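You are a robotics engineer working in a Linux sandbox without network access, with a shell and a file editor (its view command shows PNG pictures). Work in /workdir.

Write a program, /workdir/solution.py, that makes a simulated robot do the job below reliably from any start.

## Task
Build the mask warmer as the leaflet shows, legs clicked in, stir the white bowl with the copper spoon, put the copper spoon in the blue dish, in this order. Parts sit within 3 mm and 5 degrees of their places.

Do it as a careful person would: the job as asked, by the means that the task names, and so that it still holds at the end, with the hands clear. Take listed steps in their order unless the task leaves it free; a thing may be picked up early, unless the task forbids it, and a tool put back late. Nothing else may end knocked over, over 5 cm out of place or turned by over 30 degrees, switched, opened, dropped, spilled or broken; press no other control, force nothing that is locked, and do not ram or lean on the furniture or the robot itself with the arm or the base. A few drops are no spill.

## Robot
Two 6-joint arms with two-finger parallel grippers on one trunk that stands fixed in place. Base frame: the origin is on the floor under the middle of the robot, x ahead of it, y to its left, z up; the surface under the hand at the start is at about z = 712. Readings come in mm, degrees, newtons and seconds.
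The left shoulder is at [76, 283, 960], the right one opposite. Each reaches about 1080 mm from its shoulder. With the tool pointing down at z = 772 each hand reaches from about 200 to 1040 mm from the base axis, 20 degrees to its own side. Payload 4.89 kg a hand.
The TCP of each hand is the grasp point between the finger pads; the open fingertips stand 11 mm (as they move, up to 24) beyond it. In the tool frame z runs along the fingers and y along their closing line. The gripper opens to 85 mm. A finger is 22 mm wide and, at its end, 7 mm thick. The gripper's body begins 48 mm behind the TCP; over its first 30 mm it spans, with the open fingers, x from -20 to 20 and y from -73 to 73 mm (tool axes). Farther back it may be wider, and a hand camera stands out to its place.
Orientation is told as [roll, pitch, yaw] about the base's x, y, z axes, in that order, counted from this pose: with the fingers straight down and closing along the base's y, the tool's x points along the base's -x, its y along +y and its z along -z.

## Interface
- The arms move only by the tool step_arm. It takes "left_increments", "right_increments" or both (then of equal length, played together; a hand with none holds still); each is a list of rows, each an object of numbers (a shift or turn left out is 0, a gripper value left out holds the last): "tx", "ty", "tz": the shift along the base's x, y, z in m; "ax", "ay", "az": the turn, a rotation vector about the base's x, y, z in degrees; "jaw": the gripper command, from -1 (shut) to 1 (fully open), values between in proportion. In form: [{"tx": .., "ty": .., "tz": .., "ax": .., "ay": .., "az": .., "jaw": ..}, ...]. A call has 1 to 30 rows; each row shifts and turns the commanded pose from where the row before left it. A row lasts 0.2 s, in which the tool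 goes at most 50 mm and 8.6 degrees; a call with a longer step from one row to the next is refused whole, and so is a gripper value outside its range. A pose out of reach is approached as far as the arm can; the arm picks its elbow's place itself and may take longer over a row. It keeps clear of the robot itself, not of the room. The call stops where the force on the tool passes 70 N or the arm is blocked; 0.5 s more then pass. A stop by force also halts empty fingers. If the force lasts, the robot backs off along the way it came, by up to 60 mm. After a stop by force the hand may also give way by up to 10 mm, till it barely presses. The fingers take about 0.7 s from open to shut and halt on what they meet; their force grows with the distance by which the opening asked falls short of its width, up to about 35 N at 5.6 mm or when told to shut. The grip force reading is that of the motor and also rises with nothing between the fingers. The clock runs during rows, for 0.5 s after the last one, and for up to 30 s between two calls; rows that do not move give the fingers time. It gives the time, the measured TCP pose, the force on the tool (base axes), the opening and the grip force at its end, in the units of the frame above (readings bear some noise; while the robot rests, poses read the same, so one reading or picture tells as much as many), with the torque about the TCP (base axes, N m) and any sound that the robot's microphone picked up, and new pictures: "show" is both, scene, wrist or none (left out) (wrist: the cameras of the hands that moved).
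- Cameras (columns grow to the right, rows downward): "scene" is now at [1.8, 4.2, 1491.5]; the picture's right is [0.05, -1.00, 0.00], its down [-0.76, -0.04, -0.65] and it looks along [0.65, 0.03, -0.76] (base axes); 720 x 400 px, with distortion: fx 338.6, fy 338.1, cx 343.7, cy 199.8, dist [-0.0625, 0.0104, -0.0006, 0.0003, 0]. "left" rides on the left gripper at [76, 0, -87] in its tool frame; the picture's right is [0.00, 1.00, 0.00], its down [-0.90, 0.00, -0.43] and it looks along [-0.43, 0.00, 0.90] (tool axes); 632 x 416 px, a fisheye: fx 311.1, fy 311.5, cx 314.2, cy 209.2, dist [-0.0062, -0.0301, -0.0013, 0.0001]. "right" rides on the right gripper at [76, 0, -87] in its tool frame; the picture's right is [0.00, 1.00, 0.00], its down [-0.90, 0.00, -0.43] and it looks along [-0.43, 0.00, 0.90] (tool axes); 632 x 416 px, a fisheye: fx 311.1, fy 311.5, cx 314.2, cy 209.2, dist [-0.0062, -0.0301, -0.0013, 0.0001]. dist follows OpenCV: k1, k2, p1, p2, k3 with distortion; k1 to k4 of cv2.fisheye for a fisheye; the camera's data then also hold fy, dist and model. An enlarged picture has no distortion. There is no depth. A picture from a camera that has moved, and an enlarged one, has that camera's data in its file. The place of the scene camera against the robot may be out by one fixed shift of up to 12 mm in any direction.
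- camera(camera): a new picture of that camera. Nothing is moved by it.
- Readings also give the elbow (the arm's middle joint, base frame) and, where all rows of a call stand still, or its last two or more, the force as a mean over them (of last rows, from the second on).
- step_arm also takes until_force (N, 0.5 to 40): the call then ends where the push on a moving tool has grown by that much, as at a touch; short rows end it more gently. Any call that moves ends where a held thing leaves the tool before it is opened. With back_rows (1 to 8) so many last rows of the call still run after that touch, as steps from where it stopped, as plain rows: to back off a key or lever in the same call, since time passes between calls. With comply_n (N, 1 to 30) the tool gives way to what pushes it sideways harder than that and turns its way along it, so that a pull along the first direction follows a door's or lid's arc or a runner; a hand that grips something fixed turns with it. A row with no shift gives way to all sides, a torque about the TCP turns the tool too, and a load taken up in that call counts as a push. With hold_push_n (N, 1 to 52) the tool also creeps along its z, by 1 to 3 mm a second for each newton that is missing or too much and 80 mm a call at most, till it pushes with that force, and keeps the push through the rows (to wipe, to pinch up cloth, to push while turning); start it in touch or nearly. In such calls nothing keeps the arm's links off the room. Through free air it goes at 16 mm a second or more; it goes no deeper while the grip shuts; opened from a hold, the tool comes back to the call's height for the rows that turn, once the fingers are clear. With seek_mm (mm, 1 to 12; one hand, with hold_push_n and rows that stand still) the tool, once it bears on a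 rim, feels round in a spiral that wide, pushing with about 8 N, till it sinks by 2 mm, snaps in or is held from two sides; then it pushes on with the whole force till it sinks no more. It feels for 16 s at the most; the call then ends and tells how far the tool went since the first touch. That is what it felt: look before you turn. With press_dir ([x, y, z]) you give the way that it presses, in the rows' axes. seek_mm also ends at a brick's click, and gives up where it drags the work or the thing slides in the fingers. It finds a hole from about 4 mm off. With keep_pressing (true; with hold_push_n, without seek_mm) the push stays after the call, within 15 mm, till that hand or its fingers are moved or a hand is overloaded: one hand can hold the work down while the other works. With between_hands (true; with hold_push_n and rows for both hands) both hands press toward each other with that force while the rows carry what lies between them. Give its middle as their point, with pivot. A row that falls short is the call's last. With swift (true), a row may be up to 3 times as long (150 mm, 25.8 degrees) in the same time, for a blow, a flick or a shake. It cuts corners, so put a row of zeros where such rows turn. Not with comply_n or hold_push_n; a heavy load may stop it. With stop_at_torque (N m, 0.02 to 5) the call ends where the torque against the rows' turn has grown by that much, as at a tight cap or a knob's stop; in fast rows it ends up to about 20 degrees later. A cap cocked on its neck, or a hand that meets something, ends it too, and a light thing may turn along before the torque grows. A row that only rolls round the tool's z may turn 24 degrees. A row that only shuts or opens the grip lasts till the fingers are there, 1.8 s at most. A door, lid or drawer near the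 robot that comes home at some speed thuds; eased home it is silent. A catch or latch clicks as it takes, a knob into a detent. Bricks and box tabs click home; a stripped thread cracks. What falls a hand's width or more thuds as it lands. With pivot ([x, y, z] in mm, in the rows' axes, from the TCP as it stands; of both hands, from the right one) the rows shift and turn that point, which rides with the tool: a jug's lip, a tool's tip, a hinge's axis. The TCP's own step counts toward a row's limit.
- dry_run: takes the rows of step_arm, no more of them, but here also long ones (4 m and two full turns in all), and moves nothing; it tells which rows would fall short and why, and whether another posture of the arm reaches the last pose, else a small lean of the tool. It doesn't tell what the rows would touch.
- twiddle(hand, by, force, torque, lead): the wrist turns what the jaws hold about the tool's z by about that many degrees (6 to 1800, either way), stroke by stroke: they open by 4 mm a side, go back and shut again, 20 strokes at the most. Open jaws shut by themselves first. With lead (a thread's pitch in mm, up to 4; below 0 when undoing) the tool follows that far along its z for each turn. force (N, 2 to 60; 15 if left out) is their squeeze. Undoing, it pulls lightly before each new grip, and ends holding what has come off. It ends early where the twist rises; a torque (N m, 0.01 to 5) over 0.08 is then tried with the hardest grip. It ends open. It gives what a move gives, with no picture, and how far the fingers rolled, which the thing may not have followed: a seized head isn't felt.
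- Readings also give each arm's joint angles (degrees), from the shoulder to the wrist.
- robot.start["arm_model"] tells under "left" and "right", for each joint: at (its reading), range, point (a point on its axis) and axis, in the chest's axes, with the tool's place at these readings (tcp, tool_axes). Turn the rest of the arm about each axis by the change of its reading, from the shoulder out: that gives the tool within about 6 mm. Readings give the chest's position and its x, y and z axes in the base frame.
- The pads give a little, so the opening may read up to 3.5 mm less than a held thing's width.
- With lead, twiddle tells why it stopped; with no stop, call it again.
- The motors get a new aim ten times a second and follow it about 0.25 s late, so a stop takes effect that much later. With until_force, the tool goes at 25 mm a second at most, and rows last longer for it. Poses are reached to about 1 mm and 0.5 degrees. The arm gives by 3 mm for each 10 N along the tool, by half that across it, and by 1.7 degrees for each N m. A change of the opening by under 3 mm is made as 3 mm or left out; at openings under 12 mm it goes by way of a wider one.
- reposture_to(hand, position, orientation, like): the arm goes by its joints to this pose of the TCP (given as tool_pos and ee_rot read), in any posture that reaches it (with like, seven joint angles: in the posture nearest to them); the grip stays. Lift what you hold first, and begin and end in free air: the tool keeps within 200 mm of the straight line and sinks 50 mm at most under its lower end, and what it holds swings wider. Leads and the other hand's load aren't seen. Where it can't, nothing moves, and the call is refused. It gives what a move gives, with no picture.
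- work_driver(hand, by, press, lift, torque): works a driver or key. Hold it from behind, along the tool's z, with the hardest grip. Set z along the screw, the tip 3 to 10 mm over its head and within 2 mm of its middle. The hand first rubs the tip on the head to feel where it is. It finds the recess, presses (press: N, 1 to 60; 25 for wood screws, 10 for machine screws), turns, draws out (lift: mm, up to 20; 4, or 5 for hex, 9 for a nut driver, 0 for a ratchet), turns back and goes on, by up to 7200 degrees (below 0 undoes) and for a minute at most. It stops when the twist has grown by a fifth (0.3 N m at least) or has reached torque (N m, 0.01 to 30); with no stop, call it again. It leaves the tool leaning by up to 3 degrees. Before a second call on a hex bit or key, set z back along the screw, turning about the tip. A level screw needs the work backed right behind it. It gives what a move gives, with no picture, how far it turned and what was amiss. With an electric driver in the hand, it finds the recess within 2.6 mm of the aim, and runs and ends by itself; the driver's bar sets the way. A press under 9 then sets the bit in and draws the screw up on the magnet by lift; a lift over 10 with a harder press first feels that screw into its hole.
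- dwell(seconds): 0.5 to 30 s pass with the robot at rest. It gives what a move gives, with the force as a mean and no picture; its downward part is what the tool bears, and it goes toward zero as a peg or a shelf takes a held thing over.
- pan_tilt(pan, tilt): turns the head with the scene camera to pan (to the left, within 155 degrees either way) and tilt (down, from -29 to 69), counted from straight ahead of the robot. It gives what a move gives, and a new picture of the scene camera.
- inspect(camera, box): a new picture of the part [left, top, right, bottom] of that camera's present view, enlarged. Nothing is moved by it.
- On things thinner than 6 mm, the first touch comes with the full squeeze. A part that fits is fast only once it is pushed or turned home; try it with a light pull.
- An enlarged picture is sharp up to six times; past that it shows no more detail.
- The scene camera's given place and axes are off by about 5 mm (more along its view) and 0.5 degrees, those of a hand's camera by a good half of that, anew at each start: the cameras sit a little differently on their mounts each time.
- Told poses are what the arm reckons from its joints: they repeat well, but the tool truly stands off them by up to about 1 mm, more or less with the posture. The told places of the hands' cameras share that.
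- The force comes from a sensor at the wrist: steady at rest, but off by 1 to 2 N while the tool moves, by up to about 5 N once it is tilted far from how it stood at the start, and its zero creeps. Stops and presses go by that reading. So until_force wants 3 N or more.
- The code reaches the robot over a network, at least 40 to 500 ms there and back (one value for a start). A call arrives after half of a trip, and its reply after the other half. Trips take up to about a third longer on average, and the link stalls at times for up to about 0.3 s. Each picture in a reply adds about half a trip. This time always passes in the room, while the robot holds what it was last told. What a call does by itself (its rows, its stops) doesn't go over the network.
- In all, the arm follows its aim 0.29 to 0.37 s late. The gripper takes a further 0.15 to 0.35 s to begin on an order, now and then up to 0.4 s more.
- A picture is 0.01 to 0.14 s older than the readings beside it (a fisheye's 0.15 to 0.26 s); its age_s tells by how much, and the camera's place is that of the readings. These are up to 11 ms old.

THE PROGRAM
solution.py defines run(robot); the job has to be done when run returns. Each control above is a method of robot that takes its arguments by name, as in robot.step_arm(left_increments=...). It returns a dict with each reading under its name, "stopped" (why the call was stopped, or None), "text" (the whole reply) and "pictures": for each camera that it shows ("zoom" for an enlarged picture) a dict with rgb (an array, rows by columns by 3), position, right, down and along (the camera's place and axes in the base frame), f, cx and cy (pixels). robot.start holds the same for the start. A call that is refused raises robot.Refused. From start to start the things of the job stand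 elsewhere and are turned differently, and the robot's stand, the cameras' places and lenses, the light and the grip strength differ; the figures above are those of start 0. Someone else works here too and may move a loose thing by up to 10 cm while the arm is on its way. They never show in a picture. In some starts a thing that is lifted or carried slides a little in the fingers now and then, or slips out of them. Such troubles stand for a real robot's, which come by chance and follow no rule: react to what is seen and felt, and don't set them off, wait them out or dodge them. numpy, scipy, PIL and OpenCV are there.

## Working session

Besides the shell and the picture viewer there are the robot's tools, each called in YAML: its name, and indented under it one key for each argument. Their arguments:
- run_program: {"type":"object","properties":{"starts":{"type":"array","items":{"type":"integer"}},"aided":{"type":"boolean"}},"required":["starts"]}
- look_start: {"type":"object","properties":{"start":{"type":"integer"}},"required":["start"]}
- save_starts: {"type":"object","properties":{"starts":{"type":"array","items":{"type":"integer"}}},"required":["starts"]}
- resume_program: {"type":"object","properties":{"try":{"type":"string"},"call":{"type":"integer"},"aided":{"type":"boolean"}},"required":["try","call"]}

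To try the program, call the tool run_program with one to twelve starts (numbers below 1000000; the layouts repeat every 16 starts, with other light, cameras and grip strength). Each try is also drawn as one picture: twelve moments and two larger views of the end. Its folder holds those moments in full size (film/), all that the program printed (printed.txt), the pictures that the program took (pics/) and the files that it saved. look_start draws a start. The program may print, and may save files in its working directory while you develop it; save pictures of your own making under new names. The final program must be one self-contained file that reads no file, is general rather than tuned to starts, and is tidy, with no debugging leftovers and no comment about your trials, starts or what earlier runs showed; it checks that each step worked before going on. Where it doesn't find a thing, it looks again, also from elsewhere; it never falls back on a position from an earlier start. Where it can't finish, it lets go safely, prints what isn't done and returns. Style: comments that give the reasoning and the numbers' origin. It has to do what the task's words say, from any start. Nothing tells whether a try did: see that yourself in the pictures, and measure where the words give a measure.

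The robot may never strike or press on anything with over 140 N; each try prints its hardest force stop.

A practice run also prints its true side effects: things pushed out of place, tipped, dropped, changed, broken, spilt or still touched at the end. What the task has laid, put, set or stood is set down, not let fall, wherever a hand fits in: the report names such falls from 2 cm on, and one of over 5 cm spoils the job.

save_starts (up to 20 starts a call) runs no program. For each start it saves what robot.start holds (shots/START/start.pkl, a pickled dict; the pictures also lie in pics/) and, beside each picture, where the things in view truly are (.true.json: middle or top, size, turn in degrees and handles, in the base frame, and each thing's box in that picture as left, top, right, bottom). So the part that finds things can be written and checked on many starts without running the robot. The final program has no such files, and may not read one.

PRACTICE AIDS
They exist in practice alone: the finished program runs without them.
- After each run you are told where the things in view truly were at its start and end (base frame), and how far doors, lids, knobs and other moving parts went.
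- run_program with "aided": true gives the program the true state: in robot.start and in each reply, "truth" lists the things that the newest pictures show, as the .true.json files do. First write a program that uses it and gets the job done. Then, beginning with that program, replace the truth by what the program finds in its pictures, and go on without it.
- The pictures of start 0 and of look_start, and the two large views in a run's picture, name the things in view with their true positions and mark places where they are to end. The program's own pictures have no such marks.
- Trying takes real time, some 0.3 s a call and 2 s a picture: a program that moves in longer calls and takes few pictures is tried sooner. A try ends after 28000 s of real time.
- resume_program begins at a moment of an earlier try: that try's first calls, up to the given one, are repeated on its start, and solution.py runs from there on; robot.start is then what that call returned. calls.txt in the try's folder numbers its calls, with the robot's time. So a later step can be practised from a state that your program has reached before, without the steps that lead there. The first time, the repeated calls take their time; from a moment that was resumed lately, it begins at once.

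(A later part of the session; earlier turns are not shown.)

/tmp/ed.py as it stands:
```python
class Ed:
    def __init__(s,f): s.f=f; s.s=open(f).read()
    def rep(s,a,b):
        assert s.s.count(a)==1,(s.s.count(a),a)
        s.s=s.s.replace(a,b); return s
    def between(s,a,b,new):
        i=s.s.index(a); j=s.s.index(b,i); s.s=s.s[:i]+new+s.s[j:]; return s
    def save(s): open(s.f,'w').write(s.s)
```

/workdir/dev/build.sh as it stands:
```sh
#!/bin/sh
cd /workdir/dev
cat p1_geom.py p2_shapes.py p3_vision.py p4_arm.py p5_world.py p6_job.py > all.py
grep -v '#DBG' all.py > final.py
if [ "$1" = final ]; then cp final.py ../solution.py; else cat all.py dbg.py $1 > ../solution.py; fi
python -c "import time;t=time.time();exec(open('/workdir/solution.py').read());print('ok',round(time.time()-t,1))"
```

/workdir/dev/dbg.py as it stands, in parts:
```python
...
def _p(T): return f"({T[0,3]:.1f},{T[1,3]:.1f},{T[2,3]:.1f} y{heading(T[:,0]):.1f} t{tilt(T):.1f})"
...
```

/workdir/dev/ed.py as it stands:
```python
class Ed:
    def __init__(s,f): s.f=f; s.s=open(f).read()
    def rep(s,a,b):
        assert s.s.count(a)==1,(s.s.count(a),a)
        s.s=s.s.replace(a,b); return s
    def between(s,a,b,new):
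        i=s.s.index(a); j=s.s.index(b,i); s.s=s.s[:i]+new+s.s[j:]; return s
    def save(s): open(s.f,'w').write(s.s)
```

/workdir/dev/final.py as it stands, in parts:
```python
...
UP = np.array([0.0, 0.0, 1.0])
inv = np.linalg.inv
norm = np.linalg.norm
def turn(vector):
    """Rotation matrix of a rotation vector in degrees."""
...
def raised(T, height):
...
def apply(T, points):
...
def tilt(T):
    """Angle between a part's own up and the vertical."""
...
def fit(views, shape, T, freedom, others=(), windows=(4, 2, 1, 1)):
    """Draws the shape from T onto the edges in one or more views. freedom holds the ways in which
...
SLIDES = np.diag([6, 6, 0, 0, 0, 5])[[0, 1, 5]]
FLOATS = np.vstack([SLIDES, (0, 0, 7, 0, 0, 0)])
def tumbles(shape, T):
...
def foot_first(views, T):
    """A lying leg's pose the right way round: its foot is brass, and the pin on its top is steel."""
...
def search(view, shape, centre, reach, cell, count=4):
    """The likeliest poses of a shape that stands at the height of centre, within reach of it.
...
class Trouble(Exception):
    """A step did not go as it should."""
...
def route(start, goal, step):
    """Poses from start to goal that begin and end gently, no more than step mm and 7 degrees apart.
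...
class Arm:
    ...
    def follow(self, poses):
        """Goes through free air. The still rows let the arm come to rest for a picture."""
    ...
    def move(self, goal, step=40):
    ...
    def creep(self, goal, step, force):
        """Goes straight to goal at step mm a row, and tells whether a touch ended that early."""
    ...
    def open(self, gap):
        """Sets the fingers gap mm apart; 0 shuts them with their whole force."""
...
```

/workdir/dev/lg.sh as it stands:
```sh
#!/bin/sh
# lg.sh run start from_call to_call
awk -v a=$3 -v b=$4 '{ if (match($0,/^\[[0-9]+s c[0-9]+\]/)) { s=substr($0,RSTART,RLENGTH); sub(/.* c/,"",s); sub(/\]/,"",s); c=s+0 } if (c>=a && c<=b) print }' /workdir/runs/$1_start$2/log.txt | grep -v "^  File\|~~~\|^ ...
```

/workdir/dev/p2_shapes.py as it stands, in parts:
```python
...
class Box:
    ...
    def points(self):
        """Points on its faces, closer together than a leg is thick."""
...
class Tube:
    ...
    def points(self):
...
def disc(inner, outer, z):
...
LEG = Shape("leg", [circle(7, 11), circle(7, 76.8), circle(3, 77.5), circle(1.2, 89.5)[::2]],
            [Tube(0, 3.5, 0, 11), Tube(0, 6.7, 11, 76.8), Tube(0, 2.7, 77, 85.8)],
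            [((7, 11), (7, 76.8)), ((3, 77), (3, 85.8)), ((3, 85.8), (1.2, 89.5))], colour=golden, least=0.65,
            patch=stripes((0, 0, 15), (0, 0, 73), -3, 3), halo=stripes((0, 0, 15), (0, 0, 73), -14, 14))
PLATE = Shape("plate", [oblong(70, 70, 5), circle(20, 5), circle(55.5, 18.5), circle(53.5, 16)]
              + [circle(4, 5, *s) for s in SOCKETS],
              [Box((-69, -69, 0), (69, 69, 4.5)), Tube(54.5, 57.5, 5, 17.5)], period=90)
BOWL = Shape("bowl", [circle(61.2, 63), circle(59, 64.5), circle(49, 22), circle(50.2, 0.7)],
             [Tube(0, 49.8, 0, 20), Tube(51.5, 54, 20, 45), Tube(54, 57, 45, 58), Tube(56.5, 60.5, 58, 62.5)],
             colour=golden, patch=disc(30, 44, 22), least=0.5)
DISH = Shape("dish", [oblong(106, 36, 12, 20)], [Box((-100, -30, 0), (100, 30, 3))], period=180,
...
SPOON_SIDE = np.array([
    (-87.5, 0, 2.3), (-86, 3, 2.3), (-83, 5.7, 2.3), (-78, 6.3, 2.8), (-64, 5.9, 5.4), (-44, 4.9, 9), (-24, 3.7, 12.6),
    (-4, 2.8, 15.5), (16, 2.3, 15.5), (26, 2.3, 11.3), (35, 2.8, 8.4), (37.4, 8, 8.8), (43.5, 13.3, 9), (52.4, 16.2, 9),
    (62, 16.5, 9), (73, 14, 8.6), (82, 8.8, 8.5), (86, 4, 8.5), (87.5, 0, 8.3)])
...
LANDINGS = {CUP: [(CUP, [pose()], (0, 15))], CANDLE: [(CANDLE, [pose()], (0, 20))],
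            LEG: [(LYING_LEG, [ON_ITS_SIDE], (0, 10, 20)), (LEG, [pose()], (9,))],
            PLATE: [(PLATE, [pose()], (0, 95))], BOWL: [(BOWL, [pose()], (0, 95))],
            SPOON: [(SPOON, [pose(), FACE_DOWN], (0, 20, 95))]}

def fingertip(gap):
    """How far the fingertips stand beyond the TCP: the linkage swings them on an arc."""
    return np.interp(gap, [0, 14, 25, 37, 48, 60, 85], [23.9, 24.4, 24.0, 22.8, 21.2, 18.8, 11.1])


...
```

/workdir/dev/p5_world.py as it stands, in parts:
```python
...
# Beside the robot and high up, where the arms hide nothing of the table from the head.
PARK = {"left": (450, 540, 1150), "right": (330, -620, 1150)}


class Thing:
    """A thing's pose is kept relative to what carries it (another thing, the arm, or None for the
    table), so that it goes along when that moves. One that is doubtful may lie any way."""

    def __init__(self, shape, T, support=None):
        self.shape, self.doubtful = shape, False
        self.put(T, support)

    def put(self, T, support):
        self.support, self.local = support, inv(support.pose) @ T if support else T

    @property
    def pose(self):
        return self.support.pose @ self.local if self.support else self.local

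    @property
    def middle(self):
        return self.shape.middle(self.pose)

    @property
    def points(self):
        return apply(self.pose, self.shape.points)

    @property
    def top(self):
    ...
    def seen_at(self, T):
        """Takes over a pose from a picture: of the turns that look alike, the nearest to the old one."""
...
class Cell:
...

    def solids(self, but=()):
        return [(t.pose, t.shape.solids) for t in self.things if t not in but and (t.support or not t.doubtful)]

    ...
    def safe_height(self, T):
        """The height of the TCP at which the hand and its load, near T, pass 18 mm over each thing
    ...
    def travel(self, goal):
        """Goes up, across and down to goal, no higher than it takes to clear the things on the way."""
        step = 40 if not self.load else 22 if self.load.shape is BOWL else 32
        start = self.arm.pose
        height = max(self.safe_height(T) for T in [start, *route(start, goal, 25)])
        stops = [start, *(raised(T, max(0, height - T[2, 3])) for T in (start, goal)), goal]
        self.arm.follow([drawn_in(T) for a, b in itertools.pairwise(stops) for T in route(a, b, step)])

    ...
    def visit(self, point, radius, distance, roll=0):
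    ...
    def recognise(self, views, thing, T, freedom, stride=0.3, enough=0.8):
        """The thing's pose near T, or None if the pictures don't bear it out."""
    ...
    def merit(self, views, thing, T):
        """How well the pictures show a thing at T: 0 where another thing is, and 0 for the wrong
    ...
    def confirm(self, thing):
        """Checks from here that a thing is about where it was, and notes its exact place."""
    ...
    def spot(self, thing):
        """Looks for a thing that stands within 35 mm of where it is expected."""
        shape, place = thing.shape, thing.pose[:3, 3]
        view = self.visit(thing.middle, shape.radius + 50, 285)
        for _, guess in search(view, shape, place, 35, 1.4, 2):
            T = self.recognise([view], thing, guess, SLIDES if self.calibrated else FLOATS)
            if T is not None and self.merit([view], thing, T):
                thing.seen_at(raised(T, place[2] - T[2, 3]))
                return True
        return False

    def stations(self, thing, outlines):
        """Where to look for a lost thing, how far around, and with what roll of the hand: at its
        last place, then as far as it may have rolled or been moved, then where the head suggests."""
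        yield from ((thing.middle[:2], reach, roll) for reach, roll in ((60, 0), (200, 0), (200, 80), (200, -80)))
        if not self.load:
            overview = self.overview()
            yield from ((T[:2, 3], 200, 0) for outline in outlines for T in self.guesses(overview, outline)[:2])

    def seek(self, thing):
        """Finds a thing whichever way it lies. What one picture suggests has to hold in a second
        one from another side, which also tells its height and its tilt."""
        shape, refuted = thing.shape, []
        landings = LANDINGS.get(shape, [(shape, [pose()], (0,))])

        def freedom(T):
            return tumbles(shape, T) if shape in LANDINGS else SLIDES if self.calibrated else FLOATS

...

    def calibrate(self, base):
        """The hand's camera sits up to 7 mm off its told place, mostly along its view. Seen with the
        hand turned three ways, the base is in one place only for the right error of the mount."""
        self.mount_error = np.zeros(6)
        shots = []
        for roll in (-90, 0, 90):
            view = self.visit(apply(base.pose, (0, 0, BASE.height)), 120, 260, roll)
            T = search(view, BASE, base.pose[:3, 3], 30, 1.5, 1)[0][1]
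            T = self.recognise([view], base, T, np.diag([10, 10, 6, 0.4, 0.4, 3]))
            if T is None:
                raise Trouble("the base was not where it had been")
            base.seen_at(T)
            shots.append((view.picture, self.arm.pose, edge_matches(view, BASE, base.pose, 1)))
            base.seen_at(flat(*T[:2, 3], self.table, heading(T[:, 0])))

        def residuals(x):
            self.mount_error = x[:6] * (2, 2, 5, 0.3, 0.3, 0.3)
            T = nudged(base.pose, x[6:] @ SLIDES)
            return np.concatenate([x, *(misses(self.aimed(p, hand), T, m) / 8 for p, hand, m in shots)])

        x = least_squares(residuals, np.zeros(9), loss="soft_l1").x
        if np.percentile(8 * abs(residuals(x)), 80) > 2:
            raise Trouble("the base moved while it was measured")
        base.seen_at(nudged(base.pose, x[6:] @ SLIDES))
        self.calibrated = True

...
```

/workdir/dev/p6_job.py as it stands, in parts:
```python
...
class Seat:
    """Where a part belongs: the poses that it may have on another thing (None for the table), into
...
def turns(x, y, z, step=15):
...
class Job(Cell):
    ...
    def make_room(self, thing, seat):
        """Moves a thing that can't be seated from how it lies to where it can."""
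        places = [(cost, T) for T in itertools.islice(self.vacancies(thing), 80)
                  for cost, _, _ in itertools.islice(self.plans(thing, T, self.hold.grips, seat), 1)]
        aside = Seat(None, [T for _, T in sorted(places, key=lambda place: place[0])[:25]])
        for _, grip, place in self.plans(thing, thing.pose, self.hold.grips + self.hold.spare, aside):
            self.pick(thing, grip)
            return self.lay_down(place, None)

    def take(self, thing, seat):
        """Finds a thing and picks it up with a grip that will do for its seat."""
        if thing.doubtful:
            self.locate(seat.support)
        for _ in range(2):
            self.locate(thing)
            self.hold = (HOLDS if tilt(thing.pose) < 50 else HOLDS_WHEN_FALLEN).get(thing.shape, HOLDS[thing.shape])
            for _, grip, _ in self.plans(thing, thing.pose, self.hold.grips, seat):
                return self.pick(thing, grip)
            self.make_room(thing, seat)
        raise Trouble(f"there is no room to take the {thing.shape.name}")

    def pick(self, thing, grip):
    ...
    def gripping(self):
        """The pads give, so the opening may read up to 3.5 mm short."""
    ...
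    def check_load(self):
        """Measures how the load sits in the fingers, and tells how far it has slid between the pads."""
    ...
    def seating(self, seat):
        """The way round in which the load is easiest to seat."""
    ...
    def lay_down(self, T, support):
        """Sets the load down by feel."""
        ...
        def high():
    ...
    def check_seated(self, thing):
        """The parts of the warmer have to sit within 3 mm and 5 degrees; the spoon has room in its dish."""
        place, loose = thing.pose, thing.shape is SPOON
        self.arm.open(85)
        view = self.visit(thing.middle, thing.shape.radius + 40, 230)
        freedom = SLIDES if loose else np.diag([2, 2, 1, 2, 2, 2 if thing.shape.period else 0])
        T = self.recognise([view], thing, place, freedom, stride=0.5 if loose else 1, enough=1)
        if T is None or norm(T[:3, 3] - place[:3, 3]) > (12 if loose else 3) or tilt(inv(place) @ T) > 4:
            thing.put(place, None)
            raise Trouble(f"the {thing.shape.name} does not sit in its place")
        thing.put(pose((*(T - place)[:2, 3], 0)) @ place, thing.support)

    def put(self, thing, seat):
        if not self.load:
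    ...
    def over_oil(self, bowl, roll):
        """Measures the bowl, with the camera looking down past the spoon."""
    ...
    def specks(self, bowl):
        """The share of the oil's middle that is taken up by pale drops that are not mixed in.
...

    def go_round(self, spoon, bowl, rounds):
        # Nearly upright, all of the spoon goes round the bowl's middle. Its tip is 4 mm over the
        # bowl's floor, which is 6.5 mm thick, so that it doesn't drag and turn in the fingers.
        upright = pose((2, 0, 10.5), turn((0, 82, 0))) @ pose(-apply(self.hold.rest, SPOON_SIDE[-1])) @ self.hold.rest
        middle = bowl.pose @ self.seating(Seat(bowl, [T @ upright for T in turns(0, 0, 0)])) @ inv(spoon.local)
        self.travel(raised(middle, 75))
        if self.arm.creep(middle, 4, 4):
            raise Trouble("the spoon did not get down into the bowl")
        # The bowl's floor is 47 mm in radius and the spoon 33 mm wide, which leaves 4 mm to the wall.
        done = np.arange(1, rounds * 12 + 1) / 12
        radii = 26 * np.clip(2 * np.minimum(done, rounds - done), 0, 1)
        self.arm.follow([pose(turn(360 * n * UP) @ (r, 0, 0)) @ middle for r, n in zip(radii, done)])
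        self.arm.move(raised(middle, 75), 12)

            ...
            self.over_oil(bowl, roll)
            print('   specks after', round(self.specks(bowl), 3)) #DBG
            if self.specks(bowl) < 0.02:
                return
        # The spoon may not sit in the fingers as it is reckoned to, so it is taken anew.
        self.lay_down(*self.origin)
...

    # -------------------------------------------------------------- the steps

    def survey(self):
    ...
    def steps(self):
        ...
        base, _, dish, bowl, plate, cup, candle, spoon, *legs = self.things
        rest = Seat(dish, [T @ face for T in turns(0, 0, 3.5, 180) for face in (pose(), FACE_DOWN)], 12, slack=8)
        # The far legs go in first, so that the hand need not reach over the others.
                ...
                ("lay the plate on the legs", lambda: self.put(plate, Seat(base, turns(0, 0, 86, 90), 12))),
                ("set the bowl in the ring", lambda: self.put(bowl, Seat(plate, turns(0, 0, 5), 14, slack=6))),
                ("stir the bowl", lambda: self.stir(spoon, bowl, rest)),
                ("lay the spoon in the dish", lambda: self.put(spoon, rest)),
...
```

View /tmp/a.png

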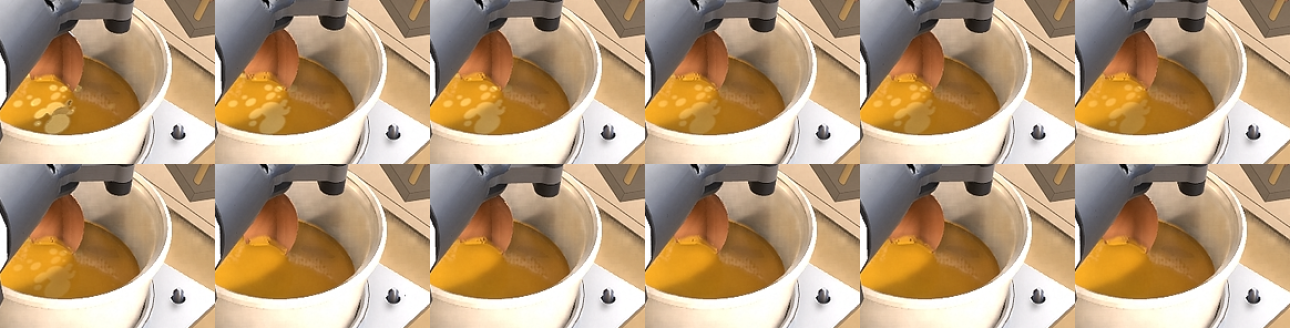

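```bash
cd /workdir/dev; python - <<'E'
from ed import Ed
Ed('p2_shapes.py').rep('patch=disc(30, 44, 22), least=0.5)','patch=disc(30, 44, 22), least=0.4)').save()
e=Ed('p5_world.py')
e.rep('''class Thing:
''','''# From this far, the fingertips stay over the top of the leaflet, which stands 270 mm high.
OVER_ALL = 440


class Thing:
''')
e.rep('''PARK = {"left": (450, 540, 1150), "right": (330, -620, 1150)}


# From''','''PARK = {"left": (450, 540, 1150), "right": (330, -620, 1150)}
# From''')
e.rep('''        height = max(self.safe_height(T) for T in [start, *route(start, goal, 25)])
        stops = [start, *(raised(T, max(0, height - T[2, 3])) for T in (start, goal)), goal]
''','''        height = max(max(T[2, 3], self.safe_height(T)) for T in [start, *route(start, goal, 25)])
        stops = [start, *(raised(T, height - T[2, 3]) for T in (start, goal)), goal]
''')
e.rep('shape.radius + 50, 285)','shape.radius + 50, OVER_ALL)')
e.between('    def seek(self, thing):','    def calibrate(self','''    def suspects(self, view, thing, point, reach):
        """Poses near a point of the table in which the picture may show the thing: each with the
        freedom that it has, and a handicap, since a pose that is free to tilt always fits a bit better."""
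        shape, others = thing.shape, self.solids(but=[thing])
        for outline, rests, levels in landings(shape):
            for level in levels:
                guesses = search(view, outline, np.array([*point, self.table + level]), reach, 1.2 + reach / 250)
                for T in (guess @ rest for _, guess in guesses for rest in rests):
                    ways = [(self.standing, 0), (tumbles(shape, T), 0.08)]
                    for freedom, handicap in ways if shape in LANDINGS else ways[:1]:
                        yield fit([view], shape, T, freedom, others), freedom, handicap

    def seek(self, thing):
        """Finds a thing whichever way it lies. What one picture suggests has to hold in a second
        one from another side, which also tells its height and its tilt."""
        shape, refuted = thing.shape, []

        def ranked(views, suspects):
            merits = [(self.merit(views, thing, s[0]) - s[2], s) for s in suspects if s[0] is not None]
            print('   ranked', shape.name, len(views), [(round(float(m),2), _p(s[0])) for m,s in sorted(merits,key=lambda m:-m[0])[:3]]) #DBG
            return [suspect for merit, suspect in sorted(merits, key=lambda m: -m[0]) if merit > 0.3]

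        for point, reach, roll in self.stations(thing):
            first = self.visit(np.array([*point, self.table]), reach + shape.size, OVER_ALL, roll)
            suspects = ranked([first], [s for s in self.suspects(first, thing, point, reach)
                                        if all(norm(shape.middle(s[0]) - place) > 15 for place in refuted)])
            if not suspects:
                continue
            place = shape.middle(suspects[0][0])
            second = self.visit(place, shape.size + 25, OVER_ALL, roll - np.copysign(80, roll))
            views = [first, second] if self.calibrated else [second]
            alike = [s for s in suspects if norm(shape.middle(s[0]) - place) < 50][:6]
            for T, _, _ in ranked(views, [(self.recognise(views, thing, T, freedom), freedom, handicap)
                                          for T, freedom, handicap in alike]):
                if shape not in LANDINGS:
                    return thing.seen_at(raised(T, self.table - T[2, 3]))
                return thing.put(foot_first(views, T) if shape is LEG and tilt(T) > 50 else T, None)
            refuted.append(place)
        raise Trouble(f"the {shape.name} was not found")

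    def locate(self, thing):
        """What stands on another thing has moved with it; but the plate and the bowl hide theirs."""
        if not self.load:
            self.arm.open(85)
        if thing.support and thing.shape not in (PLATE, BOWL):
            self.locate(thing.support)
            found = self.confirm(thing) or self.spot(thing)
        else:
            found = not thing.doubtful and self.spot(thing)
        if not found:
            self.seek(thing)
        thing.doubtful = tilt(thing.pose) > 20
        self.ground.append(thing.points[:, :2])

''')
e.rep('''    def stations(self, thing, outlines):''','''    def stations(self, thing):''')
e.rep('''            yield from ((T[:2, 3], 200, 0) for outline in outlines for T in self.guesses(overview, outline)[:2])''',
'''            for outline, _, _ in landings(thing.shape):
                yield from ((T[:2, 3], 200, 0) for T in self.guesses(overview, outline)[:2])''')
e.rep('guess, SLIDES if self.calibrated else FLOATS)','guess, self.standing)')
e.rep('''    def solids(self, but=()):''','''    @property
    def standing(self):
        """The freedom of a thing that stands, in the pictures of the hand's camera."""
        return SLIDES if self.calibrated else FLOATS

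    def solids(self, but=()):''')
e.save()
Ed('p2_shapes.py').rep('''def fingertip(gap):''','''def landings(shape):
    return LANDINGS.get(shape, [(shape, [pose()], (0,))])


def fingertip(gap):''').save()
e=Ed('p6_job.py')
e.rep('''            self.pick(thing, grip)
            return self.lay_down(place, None)
''','''            self.pick(thing, grip)
            return self.lay_down(place, None)
        raise Trouble(f"there is no room to take the {thing.shape.name}")
''')
e.rep('''            self.make_room(thing, seat)
        raise Trouble(f"there is no room to take the {thing.shape.name}")''','''            self.make_room(thing, seat)
        raise Trouble(f"the {thing.shape.name} still lies badly")''')
e.rep('''        thing.put(pose((*(T - place)[:2, 3], 0)) @ place, thing.support)
''','''        thing.put(pose((*(T - place)[:2, 3], 0)) @ place, thing.support)
        thing.doubtful = False
''')
e.between('    def go_round(self','    # -------------------------------------------------------------- the steps','''    def go_round(self, spoon, bowl, widest):
        # Nearly upright, all of the spoon goes round the bowl's middle. Its tip is 4 mm over the
        # bowl's floor, which is 6.5 mm thick, so that it doesn't drag and turn in the fingers.
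        upright = pose((3, 0, 10.5), turn((0, 82, 0))) @ pose(-apply(self.hold.rest, SPOON_SIDE[-1])) @ self.hold.rest
        middle = bowl.pose @ self.seating(Seat(bowl, [T @ upright for T in turns(0, 0, 0)])) @ inv(spoon.local)
        self.travel(raised(middle, 75))
        if self.arm.creep(middle, 4, 4):
            raise Trouble("the spoon did not get down into the bowl")
        # The oil mixes only where the spoon passes several times, so the 20 rounds widen from the middle.
        for done in np.arange(1, 241).reshape(10, 24) / 12:
            radii = np.interp(done, (0, 0.5, 11, 19.5, 20), (0, 10, widest, widest, 0))
            if self.gripping():
                self.arm.follow([pose(turn(360 * n * UP) @ (r, 0, 0)) @ middle for r, n in zip(radii, done)])
        self.arm.move(raised(middle, 75), 12)

    def mixed(self, bowl):
        """A lamp's reflection looks like a drop, but not from every side."""
        for roll in (0, 50):
            self.over_oil(bowl, roll)
            print('   specks after', round(self.specks(bowl), 3), 'w', self.arm.gap, bowl.local[:2,3].round(1)) #DBG
            if self.specks(bowl) < 0.02:
                return True
        return False

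    def stir(self, spoon, bowl, ring, rest):
        def centred():
            return bowl.support is ring.support and norm(bowl.local[:2, 3]) < 3

        if self.load is not spoon:
            if not centred():
                self.put(bowl, ring)
            self.locate(rest.support)
            self.take(spoon, rest)
        self.over_oil(bowl, 0)
        print('   specks before', round(self.specks(bowl), 3), bowl.local[:2,3].round(1)) #DBG
        # The bowl is 50 mm in radius and the spoon 33 mm wide, which leaves 33 mm to go round in.
        for widest in (25, 29):
            self.check_load()
            self.go_round(spoon, bowl, widest)
            if self.mixed(bowl) and centred():
                return
            if not centred():
                break
        # The spoon may not sit in the fingers as it is reckoned to, so it is taken anew.
        self.lay_down(*self.origin)
        raise Trouble("the oil is not mixed yet" if centred() else "the bowl has shifted in its ring")

''')
e.rep('''        rest = Seat(dish,''','''        ring = Seat(plate, turns(0, 0, 5), 14, slack=6)
        rest = Seat(dish,''')
e.rep('self.put(bowl, Seat(plate, turns(0, 0, 5), 14, slack=6)))','self.put(bowl, ring))')
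e.rep('self.stir(spoon, bowl, rest))','self.stir(spoon, bowl, ring, rest))')
e.save()
E
./build.sh
```

```text
ok 0.4
```

run_program:
  starts: [37,45,55,57]

```text
start 37: the program ran to its end; ended at 569 s after 260 calls; force stops 0; side effects: none; picture: runs/046_start37/film.png
truly, at the start (base frame, mm): red candle cup middle [396.0, -48.0, 727.0], turned 104.0 degrees; beeswax candle middle [502.0, 161.0, 732.0], turned 141.0 degrees; warming plate middle [808.0, 85.0, 721.0], turned -137.0 degrees; white bowl middle [537.0, -183.0, 744.0], turned 62.0 degrees; brass leg middle [781.0, 356.0, 765.0], turned -25.0 degrees; brass leg middle [760.0, 311.0, 765.0], turned -25.0 degrees; brass leg middle [739.0, 265.0, 765.0], turned -25.0 degrees; brass leg middle [718.0, 220.0, 765.0], turned -25.0 degrees; copper spoon middle [557.0, 87.0, 720.0], turned 44.0 degrees; blue dish top [386.0, -249.0, 715.0], turned -41.0 degrees; leaflet middle [857.0, -153.0, 845.0], turned -136.0 degrees; leg block middle [749.0, 288.0, 722.0], turned -115.0 degrees; warmer base middle [626.0, -4.0, 722.0], turned -135.0 degrees; blue dish middle [386.0, -249.0, 719.0], turned -41.0 degrees; flat oil bottle middle [371.0, -389.0, 721.0], turned -55.0 degrees; purple nozzle middle [923.0, 378.0, 736.0], turned -45.0 degrees
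truly, at the end (base frame, mm): red candle cup middle [626.0, -5.0, 734.0], turned 121.0 degrees; beeswax candle middle [626.0, -5.0, 743.0], turned 125.0 degrees; warming plate middle [626.0, -6.0, 807.0], turned -135.0 degrees; white bowl middle [624.0, -8.0, 839.0], turned 77.0 degrees; brass leg middle [553.0, -5.0, 766.0], turned -57.0 degrees; brass leg middle [626.0, 69.0, 766.0], turned -42.0 degrees; brass leg middle [626.0, -78.0, 766.0], turned -58.0 degrees; copper spoon middle [557.0, 87.0, 720.0], turned 44.0 degrees; blue dish top [386.0, -249.0, 715.0], turned -41.0 degrees; second window handle middle [661.0, -652.0, 1077.0], turned to 0.0 degrees (shut 0.0, open 90.0); second window sash middle [522.0, -898.0, 1390.0], turned to 0.0 degrees (shut 0.0, open 80.0); pink gift box left front ear middle [266.0, -536.0, 713.0], turned to -0.0 degrees (shut 90.0, open 0.0)
truly, parts that move: second window handle turns from 0 (shut) to 90 (open) degrees: 0 at the start, 0 to 0 on the way, 0 at the end; second window sash turns from 0 (shut) to 80 (open) degrees: 0 at the start, 0 to 0 on the way, 0 at the end; pink gift box left front ear turns from 90 (shut) to 0 (open) degrees: -0 at the start, -0 to -0 on the way, -0 at the end; pink gift box inner wall turns from 90 (shut) to 0 (open) degrees: 0 at the start, 0 to 0 on the way, 0 at the end
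cpu 93 ['[448s c217] there is no room to take the spoon', '[466s c224] there is no room to take the spoon', '[485s c231] there is no room to take the spoon', '[503s c238] there is no room to take the spoon', '[521s c245] there is no room to take the spoon', '[540s c252] there is no room to take the spoon', '[558s c259] there is no room to take the spoon'] | Not done: stir the bowl; lay the spoon in the dish; check that the warmer still stands.

start 45: the program ran to its end; ended at 1075 s after 400 calls; force stops 0; side effects: none; picture: runs/046_start45/film.png
truly, at the start (base frame, mm): red candle cup middle [586.0, -27.0, 727.0], turned -84.0 degrees; beeswax candle middle [579.0, -226.0, 732.0], turned -135.0 degrees; warming plate middle [957.0, 68.0, 721.0], turned -103.0 degrees; white bowl middle [702.0, -263.0, 744.0], turned -30.0 degrees; brass leg middle [871.0, 288.0, 765.0], turned -25.0 degrees; brass leg middle [850.0, 243.0, 765.0], turned -25.0 degrees; brass leg middle [828.0, 198.0, 765.0], turned -25.0 degrees; brass leg middle [807.0, 153.0, 765.0], turned -25.0 degrees; copper spoon middle [684.0, 79.0, 720.0], turned 176.0 degrees; blue dish top [495.0, -288.0, 715.0], turned -51.0 degrees; blue dish middle [495.0, -288.0, 719.0], turned -51.0 degrees; wrapped shea bar middle [446.0, -404.0, 722.0], turned -127.0 degrees; flat oil bottle middle [512.0, -460.0, 721.0], turned -55.0 degrees; honey tin middle [383.0, -347.0, 722.0], turned -135.0 degrees; leg block middle [839.0, 220.0, 722.0], turned -115.0 degrees; pink gift box inner wall middle [366.0, -491.0, 713.0], turned to 0.0 degrees (shut 90.0, open 0.0)
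truly, at the end (base frame, mm): red candle cup middle [767.0, -75.0, 734.0], turned -84.0 degrees; beeswax candle middle [766.0, -74.0, 743.0], turned -120.0 degrees; warming plate middle [768.0, -75.0, 807.0], turned -136.0 degrees; white bowl middle [768.0, -75.0, 835.0], turned -60.0 degrees; brass leg middle [694.0, -75.0, 766.0], turned -59.0 degrees; brass leg middle [768.0, -1.0, 766.0], turned -39.0 degrees; brass leg middle [768.0, -148.0, 766.0], turned -46.0 degrees; brass leg middle [841.0, -75.0, 766.0], turned -45.0 degrees; copper spoon middle [765.0, -112.0, 853.0], turned 75.0 degrees; blue dish top [495.0, -288.0, 715.0], turned -51.0 degrees; pink gift box left side middle [339.0, -675.0, 713.0], turned to 0.0 degrees (shut 90.0, open 0.0); pink gift box middle [260.0, -597.0, 713.0], turned 135.0 degrees; pink gift box left front ear middle [407.0, -606.0, 713.0], turned to -0.0 degrees (shut 90.0, open 0.0); pink gift box front wall middle [328.0, -529.0, 713.0], turned to -0.0 degrees (shut 90.0, open 0.0)
truly, parts that move: pink gift box inner wall turns from 90 (shut) to 0 (open) degrees: 0 at the start, 0 to 0 on the way, 0 at the end; pink gift box left side turns from 90 (shut) to 0 (open) degrees: 0 at the start, 0 to 0 on the way, 0 at the end; pink gift box left front ear turns from 90 (shut) to 0 (open) degrees: -0 at the start, -0 to -0 on the way, -0 at the end; pink gift box front wall turns from 90 (shut) to 0 (open) degrees: -0 at the start, -0 to -0 on the way, -0 at the end; pink gift box right front ear turns from 90 (shut) to 0 (open) degrees: -0 at the start, -0 to -0 on the way, -0 at the end
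cpu 219 ['[361s c171] the plate is no longer there', '[517s c243] the spoon has slipped out or turned over', '[522s c248] the spoon has slipped out or turned over', '[643s c287] stopped in row 14 (left hand): the held thing left the tool; th', '[722s c310] there is no room to take the spoon', '[801s c331] there is no room to take the spoon', '[890s c356] there is no room to take the spoon'] | Not done: stir the bowl; lay the spoon in the dish; check that the warmer still stands.

start 55: the program ran to its end; ended at 937 s after 357 calls; force stops 0; side effects: none; picture: runs/046_start55/film.png
truly, at the start (base frame, mm): red candle cup middle [435.0, -36.0, 727.0], turned -125.0 degrees; beeswax candle middle [483.0, 76.0, 732.0], turned 111.0 degrees; warming plate middle [874.0, 86.0, 721.0], turned 122.0 degrees; white bowl middle [595.0, -152.0, 744.0], turned -1.0 degrees; brass leg middle [839.0, 327.0, 765.0], turned -35.0 degrees; brass leg middle [811.0, 286.0, 765.0], turned -35.0 degrees; brass leg middle [782.0, 245.0, 765.0], turned -35.0 degrees; brass leg middle [754.0, 204.0, 765.0], turned -35.0 degrees; copper spoon middle [631.0, 128.0, 720.0], turned 58.0 degrees; blue dish top [370.0, -168.0, 715.0], turned -34.0 degrees; leaflet middle [879.0, -202.0, 845.0], turned -136.0 degrees; warmer base middle [697.0, -4.0, 722.0], turned -135.0 degrees; blue dish middle [370.0, -168.0, 719.0], turned -34.0 degrees; wrapped shea bar middle [375.0, -333.0, 722.0], turned -127.0 degrees; flat oil bottle middle [441.0, -389.0, 721.0], turned -55.0 degrees
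truly, at the end (base frame, mm): red candle cup middle [696.0, -5.0, 734.0], turned -125.0 degrees; beeswax candle middle [696.0, -6.0, 743.0], turned 123.0 degrees; warming plate middle [696.0, -5.0, 807.0], turned 135.0 degrees; white bowl middle [695.0, -6.0, 835.0], turned 10.0 degrees; brass leg middle [623.0, -5.0, 766.0], turned -78.0 degrees; brass leg middle [696.0, 69.0, 766.0], turned -41.0 degrees; brass leg middle [697.0, -78.0, 766.0], turned -56.0 degrees; copper spoon middle [481.0, 20.0, 720.0], turned -151.0 degrees; blue dish top [370.0, -168.0, 715.0], turned -34.0 degrees; second window handle middle [732.0, -652.0, 1077.0], turned to 0.0 degrees (shut 0.0, open 90.0); pink gift box left side middle [268.0, -605.0, 713.0], turned to 0.0 degrees (shut 90.0, open 0.0); pink gift box left front ear middle [336.0, -536.0, 713.0], turned to -0.0 degrees (shut 90.0, open 0.0)
truly, parts that move: second window handle turns from 0 (shut) to 90 (open) degrees: 0 at the start, 0 to 0 on the way, 0 at the end; pink gift box left side turns from 90 (shut) to 0 (open) degrees: 0 at the start, 0 to 0 on the way, 0 at the end; pink gift box left front ear turns from 90 (shut) to 0 (open) degrees: -0 at the start, -0 to -0 on the way, -0 at the end
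cpu 125 ['[142s c49] the candle is no longer there', '[362s c144] the leg has slid down in the fingers', '[526s c213] stopped in row 4 (left hand): the held thing left the tool; the', '[626s c255] the bowl has slid down in the fingers', '[808s c314] there is no room to take the spoon', '[833s c321] there is no room to take the spoon', '[850s c328] there is no room to take the spoon'] | Not done: stir the bowl; lay the spoon in the dish; check that the warmer still stands.

start 57: the program ran to its end; ended at 610 s after 264 calls; force stops 0; side effects: none; picture: runs/046_start57/film.png
truly, at the start (base frame, mm): red candle cup middle [364.0, -101.0, 727.0], turned 2.0 degrees; beeswax candle middle [446.0, -68.0, 732.0], turned -54.0 degrees; warming plate middle [820.0, 42.0, 721.0], turned -74.0 degrees; white bowl middle [545.0, -258.0, 744.0], turned 34.0 degrees; brass leg middle [759.0, 237.0, 765.0], turned -36.0 degrees; brass leg middle [729.0, 196.0, 765.0], turned -36.0 degrees; brass leg middle [699.0, 156.0, 765.0], turned -36.0 degrees; brass leg middle [670.0, 116.0, 765.0], turned -36.0 degrees; copper spoon middle [515.0, 52.0, 720.0], turned 64.0 degrees; blue dish top [324.0, -249.0, 715.0], turned -38.0 degrees; leg block middle [714.0, 176.0, 722.0], turned -126.0 degrees; warmer base middle [626.0, -75.0, 722.0], turned -135.0 degrees; blue dish middle [324.0, -249.0, 719.0], turned -38.0 degrees; leaflet middle [867.0, -258.0, 845.0], turned -132.0 degrees; white spray top middle [1001.0, 243.0, 776.0], turned -45.0 degrees; purple nozzle middle [923.0, 307.0, 736.0], turned -45.0 degrees
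truly, at the end (base frame, mm): red candle cup middle [625.0, -76.0, 734.0], turned 17.0 degrees; beeswax candle middle [626.0, -76.0, 743.0], turned -39.0 degrees; warming plate middle [627.0, -76.0, 807.0], turned -46.0 degrees; white bowl middle [625.0, -76.0, 835.0], turned 49.0 degrees; brass leg middle [553.0, -75.0, 766.0], turned -59.0 degrees; brass leg middle [627.0, -3.0, 766.0], turned -59.0 degrees; brass leg middle [625.0, -150.0, 766.0], turned -59.0 degrees; brass leg middle [700.0, -77.0, 766.0], turned -46.0 degrees; copper spoon middle [322.0, -251.0, 724.0], turned 142.0 degrees; blue dish top [324.0, -249.0, 715.0], turned -38.0 degrees; second window handle middle [661.0, -723.0, 1077.0], turned to 0.0 degrees (shut 0.0, open 90.0); pink gift box left front ear middle [266.0, -606.0, 713.0], turned to -0.0 degrees (shut 90.0, open 0.0)
truly, parts that move: second window handle turns from 0 (shut) to 90 (open) degrees: 0 at the start, 0 to 0 on the way, 0 at the end; pink gift box left front ear turns from 90 (shut) to 0 (open) degrees: -0 at the start, -0 to -0 on the way, -0 at the end; pink gift box inner wall turns from 90 (shut) to 0 (open) degrees: 0 at the start, 0 to 0 on the way, 0 at the end; pink gift box wall top turns from 90 (shut) to 0 (open) degrees: -0 at the start, -0 to -0 on the way, -0 at the end
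cpu 54 [] | The job is done.
```

```bash
cd /workdir/dev; ./lg.sh 046 37 175 218 210
```

```text
[362s c175] #50 confirm plate ok (807.5,84.8,711.6 y42.4 t0.0) d=[-0.2 -0.2 0. ] r=[ 0. 0. -0.2] ag=0.74/314 col=1.00
[364s c176] [784.4, 34.7, 740.8] w 5.6 g 20.9 F [-0.3, -0.6, 0.7] []
[367s c178] #51 check_load plate ok (807.8,84.1,741.6 y41.9 t2.2) d=[-0. -1.1 0.9] r=[-2. 0.4 -0.3] ag=0.82/294 col=1.00
 in hand plate [-0. -1.1 0.9] [ 2. -0.5 0.3] w 5.6 slide 2.9
[367s c178] bring [-31. 625. 9.]
[373s c180] #52 confirm base ok (625.9,-5.4,711.6 y45.0 t0.0) d=[-0.3 -0.4 0. ] r=[ 0. 0. -0.1] ag=1.00/63 col=1.00
[373s c181] #53 check_load plate ok (626.1,-4.1,825.3 y45.0 t1.0) d=[ 0.2 0.2 -0.7] r=[ 0.5 0.7 -0.2] ag=0.78/294 col=1.00
 in hand plate [ 0.2 0.2 -0.7] [-0.2 0.8 0.2] w 5.6 slide 1.0
[376s c182] line_up [-0.3 -0.3 17.3]
[379s c183] creep (True, ([0.8, 0.2, 5.1]), [0.5, 0.0, -1.8], '(626.3,-5.4,799.7 y44.9 t0.2)')
[387s c188] #54 check_seated plate ok (625.8,-5.8,798.2 y44.9 t1.3) d=[-0. -0.4 0.6] r=[-1.3 -0.2 -0.1] ag=0.76/499 col=1.00
[394s c191] #55 spot bowl ok (538.0,-184.2,711.6 y-0.1 t0.0) d=[-0.2 1. 0. ] r=[ 0. 0. -0.1] ag=0.74/243 col=0.24
[394s c191] pick ('bowl', '(538.0,-184.2,711.6 y-0.0 t0.0)', ([-50., 682., 5.]), [[0.16, 0.16, -0.97], [-41.66, -41.66, 64.56]], 'camx', np.float64(-0.7))
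[400s c194] #56 confirm bowl ok (537.7,-183.1,711.6 y-0.9 t0.0) d=[-0.3 1.1 0. ] r=[ 0. 0. -0.9] ag=0.66/214 col=0.61
[406s c196] creep (False, ([ 0.6, -0.2, 0. ]), [0.2, -0.3, -0.5], '')
[406s c197] #57 confirm bowl ok (538.5,-182.0,711.6 y-1.5 t0.0) d=[0.8 1.2 0. ] r=[ 0. 0. -1.5] ag=0.67/186 col=0.62
[408s c198] [496.7, -224.7, 776.4] w 7.3 g 22.0 F [0.1, 1.1, 0.5] []
[411s c200] #58 check_load bowl ok (538.8,-183.7,736.7 y-1.2 t2.1) d=[ 1.5 -1.5 -3.5] r=[-1.9 0.5 -1.1] ag=0.71/150 col=0.64
 in hand bowl [ 1.5 -1.5 -3.5] [ 1.7 -1.2 0.8] w 6.6 slide 2.5
[411s c200] bring [-36. 644. 8.]
[419s c202] #59 confirm plate ok (625.3,-6.5,797.6 y45.7 t0.0) d=[-0.5 -0.8 0. ] r=[0. 0. 0.8] ag=0.70/185 col=1.00
[419s c203] #60 check_load bowl ok (625.8,-7.1,831.4 y15.0 t0.6) d=[-0.3 -0.6 -0.3] r=[-0.6 0.1 0.1] ag=0.56/178 col=0.77
 in hand bowl [-0.3 -0.6 -0.3] [ 0.6 -0.1 -0.2] w 6.6 slide 0.4
[422s c204] line_up [-0.3 0.2 19.2]
[424s c205] creep (True, ([0.6, 0.2, 9.7]), [0.5, -0.1, -2.5], '(625.6,-6.1,809.4 y15.5 t0.2)')
[424s c206] #61 check_load bowl ok (625.5,-5.7,804.4 y15.6 t0.6) d=[-0.1 0.3 -5. ] r=[ 0.5 -0. 0.1] ag=0.69/127 col=0.68
 in hand bowl [-0.1 0.3 -5. ] [-0.4 0.2 -0. ] w 6.6 slide 5.4
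[434s c211] #62 check_seated bowl ok (626.1,-9.1,803.2 y15.7 t3.0) d=[ 0.8 -2.6 0.6] r=[-2.9 0.6 0. ] ag=0.61/257 col=0.64
[442s c214] #63 spot dish ok (387.8,-248.9,711.6 y139.0 t0.0) d=[1.1 0.8 0. ] r=[ 0. 0. -0.3] ag=0.90/184 col=0.60
[448s c217] #64 spot spoon ok (558.2,86.8,711.6 y43.7 t0.0) d=[0.9 0.1 0. ] r=[0. 0. 1.2] ag=0.86/120 col=0.94
[448s c217] make_room spoon
[448s c217] TROUBLE there is no room to take the spoon
Trouble (stir the bowl): there is no room to take the spoon
```

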